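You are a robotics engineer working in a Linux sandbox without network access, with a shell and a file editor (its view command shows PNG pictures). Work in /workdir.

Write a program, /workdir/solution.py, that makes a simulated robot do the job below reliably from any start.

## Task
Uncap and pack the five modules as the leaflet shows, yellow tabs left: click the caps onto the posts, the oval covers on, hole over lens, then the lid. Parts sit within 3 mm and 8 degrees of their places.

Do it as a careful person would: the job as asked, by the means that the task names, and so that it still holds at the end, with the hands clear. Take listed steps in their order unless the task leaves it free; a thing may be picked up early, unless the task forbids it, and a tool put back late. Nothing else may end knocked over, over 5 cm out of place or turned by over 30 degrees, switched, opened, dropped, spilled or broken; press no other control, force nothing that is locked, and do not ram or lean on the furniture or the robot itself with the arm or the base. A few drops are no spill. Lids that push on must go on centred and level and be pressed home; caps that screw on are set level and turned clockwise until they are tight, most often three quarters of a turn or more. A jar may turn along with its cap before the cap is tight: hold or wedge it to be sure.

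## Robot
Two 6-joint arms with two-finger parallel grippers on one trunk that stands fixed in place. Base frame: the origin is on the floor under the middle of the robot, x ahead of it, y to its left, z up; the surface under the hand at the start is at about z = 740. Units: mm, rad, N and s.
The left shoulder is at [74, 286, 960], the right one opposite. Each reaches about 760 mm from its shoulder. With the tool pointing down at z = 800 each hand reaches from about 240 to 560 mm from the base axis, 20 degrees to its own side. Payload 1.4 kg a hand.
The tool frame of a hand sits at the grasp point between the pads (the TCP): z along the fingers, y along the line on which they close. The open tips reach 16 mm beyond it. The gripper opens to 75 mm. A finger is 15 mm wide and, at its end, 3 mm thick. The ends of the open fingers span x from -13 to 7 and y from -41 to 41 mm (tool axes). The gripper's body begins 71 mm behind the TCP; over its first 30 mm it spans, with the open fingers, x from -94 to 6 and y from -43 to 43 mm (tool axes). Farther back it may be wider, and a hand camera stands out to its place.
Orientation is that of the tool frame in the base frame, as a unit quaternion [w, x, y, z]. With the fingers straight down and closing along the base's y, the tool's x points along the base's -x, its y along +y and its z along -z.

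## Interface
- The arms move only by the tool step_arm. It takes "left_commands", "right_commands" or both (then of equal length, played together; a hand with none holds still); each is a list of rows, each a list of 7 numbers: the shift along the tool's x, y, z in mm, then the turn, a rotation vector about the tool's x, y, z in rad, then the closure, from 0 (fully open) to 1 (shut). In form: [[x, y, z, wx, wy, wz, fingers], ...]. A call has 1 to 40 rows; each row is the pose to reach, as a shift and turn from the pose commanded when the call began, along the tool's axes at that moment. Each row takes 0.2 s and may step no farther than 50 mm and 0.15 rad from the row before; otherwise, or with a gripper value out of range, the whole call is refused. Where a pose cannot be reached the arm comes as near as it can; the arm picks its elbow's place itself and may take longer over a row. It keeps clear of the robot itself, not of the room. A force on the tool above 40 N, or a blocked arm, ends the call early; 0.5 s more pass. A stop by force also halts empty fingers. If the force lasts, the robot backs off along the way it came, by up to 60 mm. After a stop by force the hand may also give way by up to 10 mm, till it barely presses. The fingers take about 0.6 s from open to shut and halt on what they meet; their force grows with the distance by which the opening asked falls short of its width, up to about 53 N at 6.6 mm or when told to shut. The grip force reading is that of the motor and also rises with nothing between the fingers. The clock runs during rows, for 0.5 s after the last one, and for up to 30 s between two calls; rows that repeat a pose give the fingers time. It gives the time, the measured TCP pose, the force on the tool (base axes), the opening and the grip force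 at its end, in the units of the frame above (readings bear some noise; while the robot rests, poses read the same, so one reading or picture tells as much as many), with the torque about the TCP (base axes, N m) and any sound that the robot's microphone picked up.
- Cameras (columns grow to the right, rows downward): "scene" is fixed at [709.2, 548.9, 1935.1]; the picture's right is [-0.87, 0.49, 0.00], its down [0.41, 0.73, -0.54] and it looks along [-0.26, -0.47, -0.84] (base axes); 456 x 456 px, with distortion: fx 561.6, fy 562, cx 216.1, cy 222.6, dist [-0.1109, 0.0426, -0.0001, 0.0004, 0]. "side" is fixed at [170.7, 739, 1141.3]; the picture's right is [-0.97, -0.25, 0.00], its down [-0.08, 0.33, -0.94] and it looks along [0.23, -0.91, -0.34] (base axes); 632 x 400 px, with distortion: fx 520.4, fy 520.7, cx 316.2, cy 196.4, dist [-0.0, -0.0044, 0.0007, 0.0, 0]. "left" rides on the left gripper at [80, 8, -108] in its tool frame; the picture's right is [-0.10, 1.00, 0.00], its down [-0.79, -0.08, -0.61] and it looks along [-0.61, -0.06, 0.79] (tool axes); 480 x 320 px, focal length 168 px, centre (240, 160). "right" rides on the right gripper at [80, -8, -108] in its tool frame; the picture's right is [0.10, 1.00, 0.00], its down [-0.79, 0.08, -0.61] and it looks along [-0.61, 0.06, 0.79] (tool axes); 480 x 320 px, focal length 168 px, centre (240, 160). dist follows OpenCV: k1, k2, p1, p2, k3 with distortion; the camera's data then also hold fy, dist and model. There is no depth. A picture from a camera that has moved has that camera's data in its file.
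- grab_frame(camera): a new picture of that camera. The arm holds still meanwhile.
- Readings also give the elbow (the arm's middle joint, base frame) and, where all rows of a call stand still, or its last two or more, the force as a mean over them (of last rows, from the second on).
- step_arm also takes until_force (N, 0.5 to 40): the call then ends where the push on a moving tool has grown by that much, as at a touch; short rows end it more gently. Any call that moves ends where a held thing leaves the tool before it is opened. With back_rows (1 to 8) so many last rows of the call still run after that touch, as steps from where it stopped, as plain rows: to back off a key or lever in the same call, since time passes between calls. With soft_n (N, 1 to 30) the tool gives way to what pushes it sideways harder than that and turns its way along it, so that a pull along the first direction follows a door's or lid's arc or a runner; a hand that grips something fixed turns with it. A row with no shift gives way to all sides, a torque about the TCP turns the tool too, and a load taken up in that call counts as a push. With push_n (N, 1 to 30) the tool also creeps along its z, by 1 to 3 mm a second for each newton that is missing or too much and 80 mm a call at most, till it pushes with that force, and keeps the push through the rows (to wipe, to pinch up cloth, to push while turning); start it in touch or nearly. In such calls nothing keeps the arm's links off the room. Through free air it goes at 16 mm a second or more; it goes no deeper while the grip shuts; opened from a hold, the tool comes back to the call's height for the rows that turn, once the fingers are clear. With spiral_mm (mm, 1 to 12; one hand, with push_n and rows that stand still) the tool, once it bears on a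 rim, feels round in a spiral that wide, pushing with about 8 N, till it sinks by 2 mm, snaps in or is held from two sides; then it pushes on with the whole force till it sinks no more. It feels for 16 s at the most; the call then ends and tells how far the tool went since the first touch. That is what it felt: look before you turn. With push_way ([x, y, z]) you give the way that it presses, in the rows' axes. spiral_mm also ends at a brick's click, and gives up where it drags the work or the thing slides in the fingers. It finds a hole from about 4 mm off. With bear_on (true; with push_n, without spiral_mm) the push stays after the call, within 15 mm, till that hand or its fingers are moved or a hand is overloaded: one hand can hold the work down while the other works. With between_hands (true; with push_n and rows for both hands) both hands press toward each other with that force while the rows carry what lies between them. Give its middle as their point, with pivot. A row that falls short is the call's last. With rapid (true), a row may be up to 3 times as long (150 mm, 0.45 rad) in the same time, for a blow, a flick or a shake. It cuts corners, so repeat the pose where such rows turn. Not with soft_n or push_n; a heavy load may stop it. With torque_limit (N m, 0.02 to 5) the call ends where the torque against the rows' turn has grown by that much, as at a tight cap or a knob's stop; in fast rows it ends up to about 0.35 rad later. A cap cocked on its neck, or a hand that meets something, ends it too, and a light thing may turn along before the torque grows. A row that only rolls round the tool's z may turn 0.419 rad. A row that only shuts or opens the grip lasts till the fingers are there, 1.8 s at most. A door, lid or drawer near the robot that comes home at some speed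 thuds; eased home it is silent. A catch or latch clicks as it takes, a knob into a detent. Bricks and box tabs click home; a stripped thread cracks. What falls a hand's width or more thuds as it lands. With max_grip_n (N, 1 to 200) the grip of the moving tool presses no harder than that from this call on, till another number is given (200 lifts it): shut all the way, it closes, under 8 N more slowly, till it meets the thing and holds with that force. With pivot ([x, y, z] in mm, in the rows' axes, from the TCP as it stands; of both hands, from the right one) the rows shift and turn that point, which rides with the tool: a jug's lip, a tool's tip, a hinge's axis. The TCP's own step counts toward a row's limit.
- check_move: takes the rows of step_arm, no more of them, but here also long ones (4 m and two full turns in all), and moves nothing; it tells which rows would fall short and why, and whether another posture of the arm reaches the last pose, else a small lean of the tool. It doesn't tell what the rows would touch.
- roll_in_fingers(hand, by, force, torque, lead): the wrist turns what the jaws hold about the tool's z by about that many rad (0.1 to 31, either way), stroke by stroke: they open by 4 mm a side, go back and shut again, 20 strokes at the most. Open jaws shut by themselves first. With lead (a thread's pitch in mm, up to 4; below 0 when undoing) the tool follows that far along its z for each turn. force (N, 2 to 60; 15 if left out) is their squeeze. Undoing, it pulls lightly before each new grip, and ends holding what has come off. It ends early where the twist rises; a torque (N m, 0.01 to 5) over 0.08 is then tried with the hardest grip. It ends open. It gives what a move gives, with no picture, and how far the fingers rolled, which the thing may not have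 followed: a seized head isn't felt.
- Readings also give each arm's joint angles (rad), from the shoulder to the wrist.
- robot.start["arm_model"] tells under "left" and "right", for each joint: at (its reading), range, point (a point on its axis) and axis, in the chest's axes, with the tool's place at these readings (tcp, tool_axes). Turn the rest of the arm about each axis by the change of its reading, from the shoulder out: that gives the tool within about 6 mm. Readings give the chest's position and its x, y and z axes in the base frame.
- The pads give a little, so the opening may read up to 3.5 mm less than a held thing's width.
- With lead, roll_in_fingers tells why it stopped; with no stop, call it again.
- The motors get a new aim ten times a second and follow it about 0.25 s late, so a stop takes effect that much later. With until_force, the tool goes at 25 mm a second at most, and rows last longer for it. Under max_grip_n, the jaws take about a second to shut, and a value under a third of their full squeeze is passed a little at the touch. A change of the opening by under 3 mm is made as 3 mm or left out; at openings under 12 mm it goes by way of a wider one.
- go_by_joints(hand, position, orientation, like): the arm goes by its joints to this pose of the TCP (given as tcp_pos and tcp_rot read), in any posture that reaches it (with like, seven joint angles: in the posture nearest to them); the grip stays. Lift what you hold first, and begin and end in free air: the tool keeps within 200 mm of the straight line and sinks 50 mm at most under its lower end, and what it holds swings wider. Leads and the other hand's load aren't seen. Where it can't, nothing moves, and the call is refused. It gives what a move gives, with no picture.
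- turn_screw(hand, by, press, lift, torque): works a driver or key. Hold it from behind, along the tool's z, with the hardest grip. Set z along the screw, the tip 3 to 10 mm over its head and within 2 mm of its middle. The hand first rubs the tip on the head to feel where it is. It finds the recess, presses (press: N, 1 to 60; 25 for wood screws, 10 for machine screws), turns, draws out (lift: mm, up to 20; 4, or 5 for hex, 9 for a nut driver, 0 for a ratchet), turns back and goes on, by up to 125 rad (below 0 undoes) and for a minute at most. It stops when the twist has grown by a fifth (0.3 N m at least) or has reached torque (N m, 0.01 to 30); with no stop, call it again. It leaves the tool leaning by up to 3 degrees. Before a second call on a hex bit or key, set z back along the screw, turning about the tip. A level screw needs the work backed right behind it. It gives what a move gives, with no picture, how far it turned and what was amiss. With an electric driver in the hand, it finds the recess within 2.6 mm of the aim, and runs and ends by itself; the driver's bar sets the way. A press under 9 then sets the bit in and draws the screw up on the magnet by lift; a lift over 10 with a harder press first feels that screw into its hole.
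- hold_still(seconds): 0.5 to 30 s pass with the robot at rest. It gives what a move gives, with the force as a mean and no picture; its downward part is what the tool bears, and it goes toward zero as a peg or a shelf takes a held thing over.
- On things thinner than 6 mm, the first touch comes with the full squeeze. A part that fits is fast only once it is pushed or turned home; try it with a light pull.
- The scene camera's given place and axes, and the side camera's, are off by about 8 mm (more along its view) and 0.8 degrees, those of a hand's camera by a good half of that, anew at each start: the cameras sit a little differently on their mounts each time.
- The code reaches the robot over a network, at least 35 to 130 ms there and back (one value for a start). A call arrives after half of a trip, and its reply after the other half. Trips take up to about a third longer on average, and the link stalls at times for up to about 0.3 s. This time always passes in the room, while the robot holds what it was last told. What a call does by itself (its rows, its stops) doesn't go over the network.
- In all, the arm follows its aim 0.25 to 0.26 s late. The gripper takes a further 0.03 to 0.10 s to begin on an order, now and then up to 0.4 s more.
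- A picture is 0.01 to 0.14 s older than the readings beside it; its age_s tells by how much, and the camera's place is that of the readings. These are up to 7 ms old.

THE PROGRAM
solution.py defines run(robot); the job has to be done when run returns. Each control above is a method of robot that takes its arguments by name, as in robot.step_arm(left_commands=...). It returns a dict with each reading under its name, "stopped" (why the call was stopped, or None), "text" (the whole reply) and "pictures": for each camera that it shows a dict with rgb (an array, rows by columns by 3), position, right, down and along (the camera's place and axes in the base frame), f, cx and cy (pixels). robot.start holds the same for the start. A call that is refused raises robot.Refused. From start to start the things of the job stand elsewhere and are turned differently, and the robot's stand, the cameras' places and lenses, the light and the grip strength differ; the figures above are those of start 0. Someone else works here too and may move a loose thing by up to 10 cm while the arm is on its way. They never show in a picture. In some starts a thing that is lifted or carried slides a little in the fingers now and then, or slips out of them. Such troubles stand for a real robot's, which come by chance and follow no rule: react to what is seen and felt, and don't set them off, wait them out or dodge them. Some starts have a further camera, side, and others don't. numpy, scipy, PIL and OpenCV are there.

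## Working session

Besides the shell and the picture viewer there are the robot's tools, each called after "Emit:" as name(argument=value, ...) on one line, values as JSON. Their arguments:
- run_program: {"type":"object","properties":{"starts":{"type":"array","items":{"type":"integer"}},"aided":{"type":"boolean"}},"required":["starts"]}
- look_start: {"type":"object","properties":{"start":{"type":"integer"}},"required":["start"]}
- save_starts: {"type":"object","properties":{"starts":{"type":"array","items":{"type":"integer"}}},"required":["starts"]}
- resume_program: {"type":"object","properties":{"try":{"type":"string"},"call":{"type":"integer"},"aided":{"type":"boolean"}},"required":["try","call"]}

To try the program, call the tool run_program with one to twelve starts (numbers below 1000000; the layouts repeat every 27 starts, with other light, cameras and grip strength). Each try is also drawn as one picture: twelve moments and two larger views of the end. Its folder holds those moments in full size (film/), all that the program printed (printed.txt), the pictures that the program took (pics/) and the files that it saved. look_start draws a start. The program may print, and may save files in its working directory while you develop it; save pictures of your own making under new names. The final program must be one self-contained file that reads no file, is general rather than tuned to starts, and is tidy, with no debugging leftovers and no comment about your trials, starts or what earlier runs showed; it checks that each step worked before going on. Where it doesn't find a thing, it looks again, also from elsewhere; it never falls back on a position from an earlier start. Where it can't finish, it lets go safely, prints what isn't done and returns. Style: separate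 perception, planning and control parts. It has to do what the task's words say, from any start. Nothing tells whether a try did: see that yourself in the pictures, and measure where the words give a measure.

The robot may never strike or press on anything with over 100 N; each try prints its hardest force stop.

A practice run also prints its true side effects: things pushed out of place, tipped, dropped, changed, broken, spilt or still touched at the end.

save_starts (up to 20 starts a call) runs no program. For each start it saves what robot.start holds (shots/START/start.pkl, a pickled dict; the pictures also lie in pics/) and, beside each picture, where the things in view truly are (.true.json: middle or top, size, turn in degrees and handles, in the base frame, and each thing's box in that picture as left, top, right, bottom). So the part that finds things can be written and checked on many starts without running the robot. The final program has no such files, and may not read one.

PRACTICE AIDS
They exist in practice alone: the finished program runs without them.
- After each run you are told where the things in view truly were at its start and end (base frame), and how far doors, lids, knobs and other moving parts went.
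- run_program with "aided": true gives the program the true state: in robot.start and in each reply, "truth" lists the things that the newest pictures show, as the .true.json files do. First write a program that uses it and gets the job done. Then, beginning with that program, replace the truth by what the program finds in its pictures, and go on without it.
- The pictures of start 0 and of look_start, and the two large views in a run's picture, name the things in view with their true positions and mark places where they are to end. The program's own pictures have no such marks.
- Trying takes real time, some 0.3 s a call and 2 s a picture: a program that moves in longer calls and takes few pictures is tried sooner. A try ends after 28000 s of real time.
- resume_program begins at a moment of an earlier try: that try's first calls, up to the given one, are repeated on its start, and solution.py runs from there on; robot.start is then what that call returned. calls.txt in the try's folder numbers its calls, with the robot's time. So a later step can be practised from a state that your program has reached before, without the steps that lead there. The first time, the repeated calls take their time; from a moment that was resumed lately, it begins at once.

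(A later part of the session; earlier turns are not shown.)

Emit:
run_program(starts=[24], aided=true)

```text
start 24: the program ran to its end; ended at 6 s after 78 calls; force stops 0; side effects: none; picture: runs/035_start24/film.png
truly, at the start (base frame, mm): blister strip middle [310.0, -299.0, 746.0], turned -86.0 degrees; sample module middle [412.0, 304.0, 758.0], turned -71.0 degrees; sample module middle [379.0, 205.0, 758.0], turned -166.0 degrees; sample module middle [338.0, 271.0, 758.0], turned 4.0 degrees; sample module middle [295.0, 338.0, 758.0], turned -126.0 degrees; sample module middle [261.0, 236.0, 758.0], turned 54.0 degrees; round transport cap middle [412.0, 304.0, 765.0], turned -71.0 degrees; oval face cover middle [406.0, -262.0, 753.0], turned 169.0 degrees; round transport cap middle [379.0, 205.0, 765.0], turned -166.0 degrees; oval face cover middle [461.0, -327.0, 753.0], turned 99.0 degrees; round transport cap middle [338.0, 271.0, 765.0], turned 4.0 degrees; oval face cover middle [616.0, -304.0, 745.0], turned 54.0 degrees; round transport cap middle [295.0, 338.0, 765.0], turned -126.0 degrees; oval face cover middle [477.0, -455.0, 745.0], turned 40.0 degrees; round transport cap middle [261.0, 236.0, 765.0], turned 54.0 degrees; oval face cover middle [475.0, -400.0, 753.0], turned 17.0 degrees
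truly, at the end (base frame, mm): blister strip middle [310.0, -299.0, 746.0], turned -86.0 degrees; sample module middle [412.0, 304.0, 758.0], turned -71.0 degrees; sample module middle [379.0, 205.0, 758.0], turned -166.0 degrees; sample module middle [338.0, 271.0, 758.0], turned 4.0 degrees; sample module middle [295.0, 338.0, 758.0], turned -126.0 degrees; sample module middle [261.0, 236.0, 758.0], turned 54.0 degrees; round transport cap middle [412.0, 304.0, 765.0], turned -71.0 degrees; oval face cover middle [406.0, -262.0, 753.0], turned 169.0 degrees; round transport cap middle [379.0, 205.0, 765.0], turned -166.0 degrees; oval face cover middle [461.0, -327.0, 753.0], turned 99.0 degrees; round transport cap middle [338.0, 271.0, 765.0], turned 4.0 degrees; oval face cover middle [616.0, -304.0, 745.0], turned 54.0 degrees; round transport cap middle [295.0, 338.0, 765.0], turned -126.0 degrees; oval face cover middle [477.0, -455.0, 745.0], turned 40.0 degrees; round transport cap middle [261.0, 236.0, 765.0], turned 54.0 degrees; oval face cover middle [475.0, -400.0, 753.0], turned 17.0 degrees
```

```bash
cd /workdir && cat runs/035*/dev.txt
```

```text
-370 yaw90 sway0  260.42 240.22 220X2 205X-13 190X-18 175X-18 160X-26 145X-38
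-370 yaw90 sway15  260.67 240.47 220.27 205.12 190X-3 175X-7 160X-7 145X-22
-370 yaw90 sway30  260.95 240.75 220.55 205.40 190.25 175X10 160X-5 145X-20
-370 yaw0 lean0  260.11 240.8 220.5 205.-6 190X-14 175X-20 160X-22 145X-25
-370 yaw0 lean-20  260.62 240.46 220.34 205.31 190.21 175.6 160.-9 145X-24
-200 yaw90 sway0  260.42 240.22 220X2 205X-13 190X-18 175X-18 160j-26 145j-38
-200 yaw90 sway15  260.67 240.47 220.27 205.12 190X-3 175X-7 160X-7 145X-22
-200 yaw90 sway30  260.95 240.75 220.55 205.40 190.25 175X10 160X-5 145X-20
-200 yaw0 lean0  260.11 240.8 220.8 205.8 190.8 175X5 160X-10 145X-25
-200 yaw0 lean-20  260.62 240.46 220.34 205.31 190.21 175.6 160.-9 145X-24
```

```bash
cd /workdir; wc src/*.py; cat mk.sh; cat e20.py e21.py; cat src/z_dev.py
```

```text
   190    998   7797 src/a_geometry.py
   304   1832  14859 src/b_shapes.py
   333   2005  16719 src/c_vision.py
   252   1567  13651 src/d_scene.py
   414   2964  24399 src/e_plan.py
   331   1943  16996 src/f_arm.py
   419   2272  21073 src/g_skills.py
   234   1128  11387 src/h_job.py
    51    361   3210 src/z_dev.py
  2528  15070 130091 total
#!/bin/bash
cat src/[a-y]_*.py src/z_dev.py "$@" > solution.py
import traceback
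def run(robot):
    job = Job(robot)
    try:
        job.prepare(); checkpoint(job)
        job.work()
        for arm in job.arms: job.stand_by(arm)
        print('undone', job.undone(), 'calls', _logged.n, 'cpu %.0f' % time.process_time())
    except Exception:
        dbg(traceback.format_exc()); print('EXC', traceback.format_exc()[-300:])
    finally:
        save_log()
import traceback
def run(robot):
    job = Job(robot)
    try:
        job.prepare(); checkpoint(job)
        job.PATIENCE = 2
        job.fill(BLISTER); job.fill(LID)
        for arm in job.arms: job.stand_by(arm)
        print('undone', job.undone(), 'calls', _logged.n, 'cpu %.0f' % time.process_time())
    except Exception:
        dbg(traceback.format_exc()); print('EXC', traceback.format_exc()[-300:])
    finally:
        save_log()


import pickle, time
np.set_printoptions(precision=2, suppress=True, linewidth=170)
LOG = []
_out = open('dev.txt', 'w')
def dbg(*a): print(*a, file=_out, flush=True)
_call = Link.call
def _logged(self, name, **k):
    r = _call(self, name, **k); _logged.n += 1
    LOG.append(dict(n=_logged.n, name=name, args=k, reply=r, arms={a.side: dict(tool=a.tool, mount=a.mount, q=a.q.copy(), aim=a.aim_q.copy(), width=a.width) for a in self.arms}, plate=self.arms[0].calibration.plate() if self.arms else None))
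    extra = [l for l in r['text'].split('\n') if not l.startswith(('left_', 'right_', 'chest', 'time_s', 'taken', 'left joints', 'right joints', 'truth'))]
    if extra or r['stopped']: dbg('   #', _logged.n, name, r['stopped'], extra)
    return r
_logged.n = 0
Link.call = _logged
def save_log(): pickle.dump(LOG, open('log.pkl', 'wb'))
_TRUE = {'blister': 'blister strip', 'cap': 'round transport', 'capped module': 'sample', 'module': 'sample', 'cover': 'oval', 'overturned cover': 'oval', 'lid': 'blister lid'}
def show(hands, label, thing, arm=None):
    T = [t for t in LOG[-1]['reply'].get('truth', []) if t['name'].startswith(_TRUE.get(thing.kind.name, '?'))]
    if arm: hands.carry_along()
    text = ''
    if T:
        mid = apply(thing.pose, [0, 0, {'blister': 6, 'lid': 9.75, 'cap': 5.4, 'cover': 5.15, 'overturned cover': 5.15}.get(thing.kind.name, 10)])
        t = min(T, key=lambda t: np.linalg.norm(mid - t['centre']))
        text = 'err %s yaw %.1f' % ((mid - t['centre']).round(1), wrap(yaw_of(thing.pose) - t.get('yaw', 0) * DEG, thing.kind.period or 1e-9) / DEG)
    dbg('   ', _logged.n, label, thing.kind.name, thing.place.round(1), 'yaw %.0f' % (yaw_of(thing.pose) / DEG), text, 'front %.2f' % thing.front if thing.kind in FRONT_EVIDENCE else '')
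def _kind(name): return next(v for v in globals().values() if isinstance(v, Kind) and v.name == name)
Kind.__reduce__ = lambda self: (_kind, (self.name,))
def checkpoint(job, **v):
    link = job.link; robot, link.robot = link.robot, None
    pickle.dump((job, v), open('ck%d.pkl' % _logged.n, 'wb')); link.robot = robot; dbg('checkpoint', _logged.n, 'cpu %.0f' % time.process_time())
def restore(robot, run, n):
    import glob
    job, v = pickle.load(open(glob.glob(f'/workdir/runs/{run}*/ck{n}.pkl')[0], 'rb'))
    job.link.robot = robot; _logged.n = n
    return job
import sys as _sys, types as _types
_m = _types.ModuleType('sol'); _sys.modules['sol'] = _m
for _k, _v in list(globals().items()):
    if isinstance(_v, type) and _v.__module__ == __name__: _v.__module__ = 'sol'; setattr(_m, _k, _v)
_kind.__module__ = 'sol'; _m._kind = _kind
FITS = []
_fit = fit_shape
def fit_shape(shot, shape, start, spread, expected=None, *a, **k):
    f = _fit(shot, shape, start, spread, expected, *a, **k)
    if _sys._getframe(1).f_code.co_name not in ('identify', 'find_mount'):
        FITS.append(dict(n=_logged.n, camera=shot.camera, hidden=np.packbits(shot.hidden), shape=shape, start=start, spread=spread, expected=expected, pose=f.pose, share=f.share, matched=f.matched, by=_sys._getframe(1).f_code.co_name))
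    return f
def save_log():
    pickle.dump(LOG, open('log.pkl', 'wb')); pickle.dump(FITS, open('fits.pkl', 'wb'))
```

```bash
cd /workdir; cat src/e_plan.py
```

```text
# ======================================================================================
# Planning: grasps, places and ways
# ======================================================================================

SAFE_Z = TABLE_Z + 50.0         # only the leaflet and the robot reach higher than this
ROBOT_BODY = [Block(pose([0, 0, 600]), 163, 700, 255)] + [Block(pose([60, y, 850]), 70, 70, 210, 70) for y in (-300, 300)]
BODY_GAP = 26.0                 # any nearer to its body, and the robot may refuse a pose
TABLE = Block(pose([0, 0, TABLE_Z - 200]), 2000, 2000, 200)
FINGER_SECTIONS = [(16, -7, 2.0), (10, -12, 3.4), (2, -18, 4.6), (-8, -26, 6.2), (-18, -35, 9), (-30, -45, 14),
                   (-45, -58, 20), (-66, -94, 23)]       # z, x of the slanted edge, thickness
FINGER_POINTS = np.array([(x, side * y, z, side) for z, edge, thickness in FINGER_SECTIONS for side in (-1, 1)
                          for x in np.linspace(edge, 6.6, 3) for y in (0, thickness)])
BODY_POINTS = np.vstack([grid([-94, -44, 6], [-55, 0, 55], [-75, -110]), grid([-85, -5], [-40, 40], [-160, -210]),
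                         [(x, y, z) for x, z in ((71, -115), (89, -101), (85, -132), (102, -119)) for y in (-22, 22)]])
HAND_POINTS = np.vstack([FINGER_POINTS, np.column_stack([BODY_POINTS, np.zeros(len(BODY_POINTS))])])
TIP_CORNER = np.array([7.0, 0.0, 16.0])
FLIP = pose(axes=rotation([np.pi, 0, 0]))


class Trouble(Exception):
    """A step did not go as planned."""


class Lost(Trouble):
    """A thing is no longer where it was thought to be."""

    def __init__(self, thing, how):
        super().__init__(f"the {thing.kind.name} {how}")
        self.thing = thing


def hand_points(tools, width):
    local = HAND_POINTS[:, :3] + np.multiply.outer(np.asarray(width, float) / 2, HAND_POINTS[:, 3])[..., None] * [0, 1, 0]
    return local @ np.swapaxes(tools[..., :3, :3], -1, -2) + tools[..., None, :3, 3]


def hand_blocks(arm):
    """The hand, and the wrist behind it, as obstacles for the other arm."""
    return [Block(arm.tool @ pose([-12, 0, -20]), 19, arm.width / 2 + 8, 36),
            Block(arm.tool @ pose([-44, 0, -250]), 52, 55, 230), Block(arm.tool @ pose([55, 0, -136]), 50, 22, 36)]


def top_grasp(yaw, lean, low, along=0.0):
    """The tool's pose in the frame of a thing that it takes from above, tips down to the height low."""
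    axes = tool_axes(yaw, lean)
    behind = 7.0 * (1 - lean / (45 * DEG))
    return pose(np.array([along - behind * np.cos(yaw), -behind * np.sin(yaw), low]) - axes @ TIP_CORNER, axes)


def under_grasp(yaw, lean, height):
    """The tool's pose in the frame of a thing that it takes from below, the middle of its tips at this height."""
    return pose([0, 0, height]) @ FLIP @ pose(axes=tool_axes(yaw, lean)) @ pose([0, 0, -14])


class Grasps:
    """Ways to hold a thing: the tool's poses in its frame before and after closing, the openings and costs."""

    def __init__(self, kind, grips, gaps, costs, holds=None):
        self.kind, self.grips, self.gaps, self.costs = kind, grips, gaps, costs
        on_ends = np.abs(kind.askew(grips)) > 60 * DEG
        self.holds = np.where(on_ends[..., None, None], grips, kind.squared(grips)) if holds is None else holds
        self.openings, self.widths = kind.width(grips) + 2 * gaps, kind.width(self.holds)

    def __getitem__(self, index):
        return Grasps(self.kind, self.grips[index], self.gaps[index], self.costs[index], self.holds[index])

    @classmethod
    @functools.cache
    def of(cls, kind, tight=False):
        """Grasps from above; the tight ones open less and may take a cover by its upper edge only."""
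        leans = np.arange(-22.5 * DEG if kind.long else 0, kind.steepest, 7.5 * DEG)
        yaws, offsets = ([0, np.pi], span(60, 15)) if kind.long else (np.arange(24) * 15 * DEG, [0])
        gaps, raises = ([3.0, 1.5], [0, 3.5] if kind is COVER else [0]) if tight else ([6.0, 3.5], [0])
        yaw, lean, along, gap, up = grid(yaws, leans, offsets, gaps, raises).T
        grips = np.array([top_grasp(*values) for values in zip(yaw, lean, kind.low + up, along)])
        askew = np.abs(kind.askew(grips)) / (45 * DEG)
        costs = (1.5 * (lean / (45 * DEG)) ** 2 + 0.3 * (lean < 0) + (along / 50) ** 2 + np.minimum(2.5 * askew ** 2, 2.0)
                 + 0.2 * (6 - gap) + 0.3 * up)
        return cls(kind, grips, gap, costs)[(askew < 1.01) | (askew > 1.99)]

    @classmethod
    def held(cls, arm):
        grips = inverse(arm.load_pose)[None]
        return cls(arm.load.kind, grips, np.array([3.5]), np.zeros(1), grips)

    @classmethod
    def shut(cls, kind, grips, costs):
        return cls(kind, grips, -kind.width(grips) / 2, costs)

    @classmethod
    def on_top(cls, kind):
        """Poses in which the shut finger tips stand on the middle of the thing's top."""
        yaw, lean = grid(np.arange(24) * 15 * DEG, np.array([0, -10, 10, 20, 30]) * DEG).T
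        axes = np.array([tool_axes(*values) for values in zip(yaw, lean)])
        tips = np.column_stack([7 * np.sign(lean), 0 * lean, 16 + 0 * lean])
        return cls.shut(kind, pose(kind.height * UP - (axes @ tips[..., None])[..., 0], axes), 3 * np.abs(lean))

    @classmethod
    def beside(cls, kind, side):
        """Poses in which the shut fingers stand by a long side, ready to push the thing toward this side."""
        yaw, lean, sway = grid([0, np.pi], span(20 * DEG, 10 * DEG), np.arange(0, 35, 5) * DEG).T
        axes = rotation(np.outer(-side * sway, [1, 0, 0])) @ np.array([tool_axes(*values) for values in zip(yaw, lean)])
        tips = np.column_stack([0 * sway, -side * (kind.size[1] + 11 + 14 * np.tan(sway)), 7 + 0 * sway])
        return cls.shut(kind, pose(tips - 16 * axes[:, :, 2], axes), np.abs(lean) + 2 * sway)

    @classmethod
    def facing(cls, kind, held):
        """Grasps from the far side of a thing that is held with this grip, the fingers crossed."""
        closing = np.arctan2(held[1, 1], held[0, 1])
        if held[2, 2] < 0:
            grips = [under_grasp(turn - closing, lean, 5.0) for turn, lean in grid([0, np.pi], [-30 * DEG, -20 * DEG])]
        else:
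            grips = [top_grasp(turn + closing, lean, kind.low + 2) for turn, lean in grid([0, np.pi], [0, 15 * DEG])]
        return cls(kind, np.array(grips), np.full(4, 10.0), np.zeros(4))


class Carry:
    """A plan to carry a thing: the arm, its grasp, and the pose in which the thing is set down."""

    def __init__(self, cost=np.inf, arm=None, grasp=None, goal=None, final=False):
        self.cost, self.arm, self.grasp, self.goal, self.final = cost, arm, grasp, goal, final


def equal_poses(kind, frame):
    """The poses in which a thing is as good as in this one."""
    return frame @ pose(axes=rotation(np.arange(0, TURN - 0.01, kind.period or 15 * DEG)[:, None] * UP))


class Planner:
    def __init__(self, scene, arms):
        self.scene, self.arms = scene, arms

    def other(self, arm):
        return self.arms[arm is self.arms[0]]

    # ---- costs

    @staticmethod
    def strain(arm, tools):
        """Zero for a pose that is easy to reach, infinite for one that is not within reach."""
        q, short = arm.rough_joints(tools)
        margin = arm.chain.margin(q)
        return np.where((short > 0) | (margin < 0.08), np.inf, 4 * np.maximum(0.4 - margin, 0))

    @staticmethod
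    def gaps(tools, width, blocks):
        """For each block and each pose, the distance between the hand and that block."""
        points = hand_points(tools, width)
        gaps = np.full((len(blocks), len(tools)), 99.0)
        for k, block in enumerate(blocks):
            near = block.distance(tools[:, :3, 3]) < 250
            gaps[k, near] = block.distance(points[near]).min(-1)
        return gaps

    def crowding(self, tools, width, thing, floor):
        """The cost of the hand's nearness to anything but the thing and the floor that it stands on."""
        higher = [block for block in self.scene.floors() if TABLE_Z + 2 * block.half[2] > floor + 3]
        gaps = self.gaps(tools, width, self.scene.blocks([thing]) + higher)
        body = apply(tools, BODY_POINTS)
        headroom = np.min([block.distance(body).min(-1) for block in self.scene.blocks([thing]) + [TABLE]], axis=0)
        cost = (np.maximum(1 - gaps / 5, 0) ** 2).sum(0) * 2.5 + np.maximum(1 - headroom / 20, 0) ** 2 * 3
        return np.where((gaps.min(0) < -2) | (headroom < 4), np.inf, cost)

    def cramped(self, arm, tools):
        """Whether the hand is too near the robot's body, in truth or by the robot's own readings."""
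        read = arm.chain.forward(arm.rough_joints(tools)[0])
        return (self.gaps(tools, 40.0, ROBOT_BODY).min(0) < 12) | (self.gaps(read, 40.0, ROBOT_BODY).min(0) < BODY_GAP)

    def take_costs(self, arm, thing, grasps):
        tools = thing.level @ grasps.grips
        costs = grasps.costs + np.maximum(self.strain(arm, tools), self.strain(arm, raised(tools, 45)))
        fair = np.isfinite(costs)
        costs[fair] += self.crowding(tools[fair], grasps.openings[fair], thing, thing.place[2])
        fair = np.isfinite(costs)
        costs[fair] += np.where(self.cramped(arm, tools[fair]) | self.cramped(arm, raised(tools[fair], 40)), np.inf, 0)
        return costs

    def put_costs(self, arm, thing, grasps, goals):
        """For each grasp, the cost of setting the thing down in the best of the goals, and that goal."""
        tools = goals @ grasps.holds[:, None]
        costs = np.maximum(self.strain(arm, tools), self.strain(arm, raised(tools, 45)))
        beyond = costs > np.sort(costs, axis=1)[:, [min(len(goals) - 1, 7)]]
        fair = np.isfinite(costs) & ~beyond
        widths = np.broadcast_to(grasps.widths[:, None] + 7, costs.shape)
        costs[fair] += self.crowding(tools[fair], widths[fair], thing, goals[0, 2, 3])
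        costs[fair] += np.where(self.cramped(arm, tools[fair]), np.inf, 0)
        shallow = apply(grasps.holds, [TIP_CORNER])[:, 0, 2] > thing.kind.height - 4.5
        costs[beyond | ((np.abs(thing.kind.askew(grasps.holds)) > 6 * DEG) | shallow)[:, None]] = np.inf
        return costs.min(1), goals[costs.argmin(1)]

    # ---- carrying

    def free_spots(self, thing):
        """Poses on the table or in a tray with room all round."""
        half_x, half_y, _ = thing.kind.size
        yaws = np.arange(0, thing.kind.period or 0.01, 15 * DEG) if thing.kind.long else [0]
        spots = step_pose(grid(np.arange(275, 540, 20.0), span(400, 20), [TABLE_Z + 9], [0], [0], yaws))
        outline = apply(spots, stack(rounded_box(half_x, half_y, 0, 8.0), [(0, 0)])[0])
        room = np.min([block.distance(outline * [1, 1, 0] + [0, 0, z]).min(-1) for z in (TABLE_Z + 3, TABLE_Z + 10)
                       for block in self.scene.blocks([thing]) + self.scene.floors()[-1:]], axis=0)
        spots = spots[(room > 16) & (outline[..., 0].min(-1) > 235)]
        spots[:, 2, 3] = [self.scene.floor_at(place) for place in spots[:, :3, 3]]
        return spots, 0.5 * np.maximum(1 - room[(room > 16) & (outline[..., 0].min(-1) > 235)] / 32, 0)

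    def takings(self, thing):
        """The arms that can take the thing, or the one that has it, with their grasps and costs."""
        for arm in self.arms:
            if arm.load is thing:
                return [(arm, Grasps.held(arm), np.zeros(1))]
        options = []
        for grasps in (Grasps.of(thing.kind), Grasps.of(thing.kind, tight=True)):
            for arm in (arm for arm in self.arms if arm.load is None):
                costs = self.take_costs(arm, thing, grasps)
                if np.isfinite(costs).any():
                    options.append((arm, grasps[np.isfinite(costs)], costs[np.isfinite(costs)]))
            if any(costs.min() < 3 for _, _, costs in options):
                break
        return options

    def lift(self, thing):
        """The easiest way to pick the thing up."""
        return min((Carry(costs.min(), arm, grasps[costs.argmin()]) for arm, grasps, costs in self.takings(thing)),
                   key=lambda plan: plan.cost, default=Carry())

    def direct(self, thing, seat, takings):
        best = Carry()
        for arm, grasps, costs in takings:
            more, goals = self.put_costs(arm, thing, grasps, equal_poses(thing.kind, seat))
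            k = (costs + more).argmin()
            if costs[k] + more[k] < best.cost:
                best = Carry(costs[k] + more[k], arm, grasps[k], goals[k], True)
        return best

    def relay(self, thing, seat, takings):
        """Set the thing down on a free spot, from where it is easy to bring to its seat."""
        spots, narrow = self.free_spots(thing)
        chosen = np.argsort(narrow + np.linalg.norm(spots[:, :3, 3] - seat[:3, 3], axis=1) / 400)[:60]
        turns = np.array([0, np.pi]) if thing.kind.long else np.arange(0, TURN, 20 * DEG)
        frames = (spots[chosen, None] @ pose(axes=rotation(turns[:, None] * UP))).reshape(-1, 4, 4)
        grasps, onward = Grasps.of(thing.kind), np.full(len(frames), 12.0)
        grasps = grasps[grasps.gaps > 5]
        for arm in self.arms:
            costs = grasps.costs + self.put_costs(arm, thing, grasps, equal_poses(thing.kind, seat))[0]
            good = np.argsort(costs)[:24]
            onward = np.minimum(onward, (costs[good] + self.strain(arm, frames[:, None] @ grasps.grips[good])).min(1))
        onward += np.repeat(narrow[chosen] + np.arange(len(chosen)) / 200, len(turns))
        best = Carry()
        for arm, grasps, costs in takings:
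            good = np.argsort(costs)[:24]
            total = onward[:, None] + costs[good] + self.strain(arm, frames[:, None] @ grasps.holds[good])
            spot, k = np.unravel_index(np.argsort(total, axis=None)[:200], total.shape)
            tools = frames[spot] @ grasps.holds[good[k]]
            total = total[spot, k] + self.crowding(tools, grasps.widths[good[k]] + 7, thing, TABLE_Z)
            total[self.cramped(arm, tools)] = np.inf
            n = total.argmin()
            if total[n] < best.cost:
                best = Carry(total[n], arm, grasps[good[k[n]]], frames[spot[n]])
        return best

    def carry(self, thing, seat):
        """The next leg of the thing's way to its seat."""
        takings = self.takings(thing)
        plan = self.direct(thing, seat, takings)
        if plan.cost > 4.0:
            detour = self.relay(thing, seat, takings)
            plan = detour if detour.cost + 2.5 < plan.cost else plan
        return plan

    def parking(self, arm):
        """The nearest free spot on which the arm can set its load down."""
        thing, grasps = arm.load, Grasps.held(arm)
        spots, narrow = self.free_spots(thing)
        turns = np.array([0, np.pi]) if thing.kind.long else np.arange(0, TURN, 20 * DEG)
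        frames = (spots[:, None] @ pose(axes=rotation(turns[:, None] * UP))).reshape(-1, 4, 4)
        tools = frames @ grasps.holds[0]
        costs = np.repeat(narrow, len(turns)) + self.strain(arm, tools) + np.linalg.norm((tools - arm.tool)[:, :3] @ [50, 0, 0, 1], axis=1) / 200
        good = np.argsort(costs)[:100]
        costs = costs[good] + self.crowding(tools[good], grasps.widths[0] + 7, thing, TABLE_Z) + np.where(self.cramped(arm, tools[good]), np.inf, 0)
        if not np.isfinite(costs).any():
            raise Trouble(f"there is no room to set the {thing.kind.name} down")
        return frames[good[costs.argmin()]]

    def touch_spot(self, arm, goal):
        """A bare place on or before the plate, where the load can be stood for a moment, or None."""
        places = apply(self.scene.plate, grid([-37.0, -135.0], span(100, 11.25), [0]))
        frames = pose([[*place[:2], self.scene.floor_at(place)] for place in places], goal[:3, :3])
        tools, blocks = frames @ inverse(arm.load_pose), self.scene.blocks([arm.load])
        outline = apply(frames, stack(rounded_box(*arm.load.kind.size, 4.0), [(0, 2)])[0])
        room = np.min([block.distance(outline).min(-1) for block in blocks + self.scene.floors()[:-1]], axis=0)
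        costs = self.strain(arm, tools) + self.crowding(tools, arm.width, arm.load, TABLE_Z + PLATE_TOP)
        costs += np.maximum(1 - room / 8, 0) + np.linalg.norm((frames - goal)[:, :3, 3], axis=1) / 100
        costs[(room < 2.5) | self.cramped(arm, tools)] = np.inf
        return frames[costs.argmin()] if costs.min() < 6 else None

    def press(self, thing):
        """The best way to set the finger tips on the thing's top."""
        grasps = Grasps.on_top(thing.kind)
        options = [(arm, self.take_costs(arm, thing, grasps)) for arm in self.arms if arm.load is None]
        return min((Carry(costs.min(), arm, grasps[costs.argmin()]) for arm, costs in options if np.isfinite(costs).any()),
                   key=lambda plan: plan.cost, default=Carry())

    def shove(self, thing):
        """A way to push a long thing sideways, from where no hand can take it to where one can."""
        outline = apply(thing.level, stack(rounded_box(*thing.kind.size, 6.0), [(0, 2)])[0])
        blocks, best = self.scene.blocks([thing]) + self.scene.floors(), Carry()
        for side, length in grid([-1, 1], [30, 45, 60, 80]):
            shift = side * length * thing.level[:3, 1]
            way = outline + np.linspace(0, 1, 12)[:, None, None] * shift
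            room = np.min([block.distance(way).min(-1) for block in blocks], axis=0)
            if room.min() < min(room[0], 6) - 1 or way[-1, :, 0].min() < min(outline[:, 0].min(), 180):
                continue
            before, thing.pose = thing.pose, shifted(thing.pose, shift)
            then, goal, thing.pose = self.lift(thing).cost + length / 100, thing.level, before
            grasps = Grasps.beside(thing.kind, side)
            for arm in self.arms:
                costs = then + self.take_costs(arm, thing, grasps) + self.strain(arm, goal @ grasps.grips)
                if costs.min() < best.cost:
                    best = Carry(costs.min(), arm, grasps[costs.argmin()], goal)
        return best

    def meeting(self, holder, takes):
        """Where in the air the other hand can best take the holder's load: its pose and which grip."""
        taker, upright = self.other(holder), inverse(holder.load_pose)[2, 2] < 0
        toward = holder.chain.mirror * (1 if upright else -1)
        x, bearing, tilt, spin = grid([340, 380], span(40 * DEG, 10 * DEG), np.arange(55, 100, 7.5) * DEG,
                                      np.arange(0, TURN, 10 * DEG)).T
        axes = rotation(np.outer(bearing, UP)) @ rotation(np.outer(-toward * tilt, [1, 0, 0])) @ rotation(np.outer(spin, UP))
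        frames = pose(np.column_stack([x, 0 * x, 870 + 0 * x]), axes)
        held = self.strain(holder, frames @ inverse(holder.load_pose))
        frames, held = frames[np.isfinite(held)], held[np.isfinite(held)]
        back = pose([0, 0, -60 if upright else 60])
        total = held[:, None] + takes.costs + np.maximum(self.strain(taker, frames[:, None] @ takes.grips),
                                                         self.strain(taker, frames[:, None] @ back @ takes.grips))
        place, k = np.unravel_index(np.argsort(total, axis=None)[:200], total.shape)
        total, blocks = total[place, k], self.scene.blocks([holder.load]) + [TABLE] + ROBOT_BODY
        for tools in (frames[place] @ inverse(holder.load_pose), frames[place] @ takes.grips[k], frames[place] @ back @ takes.grips[k]):
            total += 4 * np.maximum(1 - self.gaps(tools, 45.0, blocks).min(0) / 30, 0) ** 2
        if not len(total) or total.min() > 8:
            raise Trouble("the hands find no place to meet")
        return frames[place[total.argmin()]], takes[k[total.argmin()]]

    def square_grip(self, arm, kind, place, grip):
        """The grip, turned about the thing's axis so that the pads meet its flat sides well enough."""
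        turns = span(180 * DEG, 5 * DEG)
        grips = pose(axes=rotation(turns[:, None] * UP)) @ grip
        tools = np.array([place @ grips, place @ pose(60 * UP) @ grips])
        costs = self.strain(arm, tools).max(0) + 0.5 * np.abs(turns) + (kind.askew(grips) / (25 * DEG)) ** 2
        blocks = self.scene.blocks(self.scene.things) + self.scene.floors() + [TABLE] + ROBOT_BODY
        return grips[(costs + 4 * np.maximum(1 - self.gaps(tools[0], 40.0, blocks).min(0) / 30, 0) ** 2).argmin()]

    # ---- looking

    def view(self, arm, target, distance, turn=0.0, lean=0.0, off=16 * DEG):
        """A tool pose from which the camera sees the target, as near to the wishes as may be, or None."""
        turns, leans = grid(span(90 * DEG, 15 * DEG), np.arange(-20, 51, 5) * DEG).T
        bearing = np.arctan2(*(target - arm.chain.base)[1::-1])
        tilt = rotation(np.outer(leans, [np.sin(bearing), -np.cos(bearing), 0]))
        axes = tilt @ rotation(np.outer(bearing + turns, UP)) @ FINGERS_DOWN
        tools = pose(target - distance * axes @ [-np.sin(off), 0, np.cos(off)] - axes @ arm.mount[:3, 3], axes)
        costs = self.strain(arm, tools) + np.abs(turns - turn) + 2 * np.abs(leans - lean)
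        blocks = self.scene.blocks([arm.load]) + ROBOT_BODY + hand_blocks(self.other(arm))
        costs[(self.gaps(tools, arm.width, blocks).min(0) < 20) | self.cramped(arm, tools) | (hand_points(tools, arm.width)[..., 2].min(-1) < SAFE_Z - 10)] = np.inf
        return tools[costs.argmin()] if np.isfinite(costs.min()) else None

    def square_on(self, arm, target):
        """The turn of a view that looks straight across the plate."""
        return yaw_of(self.scene.plate) - np.arctan2(*(target - arm.chain.base)[1::-1])

    def side_view(self, arm, tool):
        """A pose above and beside a grasp, for a first close look at the thing."""
        tools = raised(tool, 60) @ pose(np.outer([35, -35, 0], [0, 1, 0]))
        gaps = self.gaps(tools, 60.0, self.scene.blocks(self.scene.things) + ROBOT_BODY).min(0)
        return tools[(np.minimum(self.strain(arm, tools), 50) + np.maximum(15 - gaps, 0) + 20 * self.cramped(arm, tools) + [0, 0, 2]).argmin()]

    # ---- ways

    def lowest(self, arm, tools):
        points = hand_points(tools, arm.width)[..., 2].min(-1)
        return points if arm.load is None else np.minimum(points, apply(tools @ arm.load_pose, arm.load.kind.shape.corners)[..., 2].min(-1) - 8)

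    def aloft(self, arm, tools):
        return shifted(tools, np.maximum(SAFE_Z - self.lowest(arm, tools), 0)[..., None] * UP)

    def route(self, arm, goal):
        """Postures that take the hand up, across and down to the goal, clear of everything."""
        here, there = self.aloft(arm, arm.tool), self.aloft(arm, goal)
        first, last = arm.joints_for(here)[0], arm.joints_for(there)[0]
        blocks = self.scene.blocks(self.scene.things) + ROBOT_BODY + hand_blocks(self.other(arm))
        enough = min(15.0, self.gaps(np.array([here, there]), arm.width, blocks).min() - 1)
        detours = [[]] + [[arm.joints_for(arm.station(bearing, radius, height))[0] * [1, 1, 1, 1, 1, 0] + share * np.eye(6)[5]
                           for bearing, share in stops]
                          for radius, height in ((330, 860), (280, 950))
                          for stops in ([((first[0] + last[0]) / 2, (first[5] + last[5]) / 2)], [(first[0], first[5])],
                                        [(last[0], last[5])], [(first[0], first[5]), (last[0], last[5])])]
        best, widest = None, -np.inf
        for stops in detours:
            knots = [first, *stops, last]
            path = np.vstack([np.linspace(a, b, int(np.abs(b - a).max() / 0.09) + 2)[1:] for a, b in zip(knots[:-1], knots[1:])])
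            tools = arm.tool_at(path, 0.0)
            sagging = self.lowest(arm, tools) < SAFE_Z - 1
            tools = self.aloft(arm, tools)
            path[sagging] = arm.joints_for(tools[sagging])[0] if sagging.any() else path[sagging]
            gap = min(self.gaps(tools, arm.width, blocks).min(), self.gaps(arm.chain.forward(path), arm.width, ROBOT_BODY).min())
            if gap > widest:
                best, widest = path, gap
            if gap >= enough:
                break
        if widest < min(enough, 0):
            raise Trouble(f"the {arm.side} hand finds no free way")
        ends = [arm.joints_for(between(a, b, np.linspace(0, 1, int(abs(b[2, 3] - a[2, 3]) / 20) + 2)[1:]))[0]
                for a, b in ((arm.tool, here), (there, goal))]
        return np.vstack([ends[0], best, ends[1]])
```

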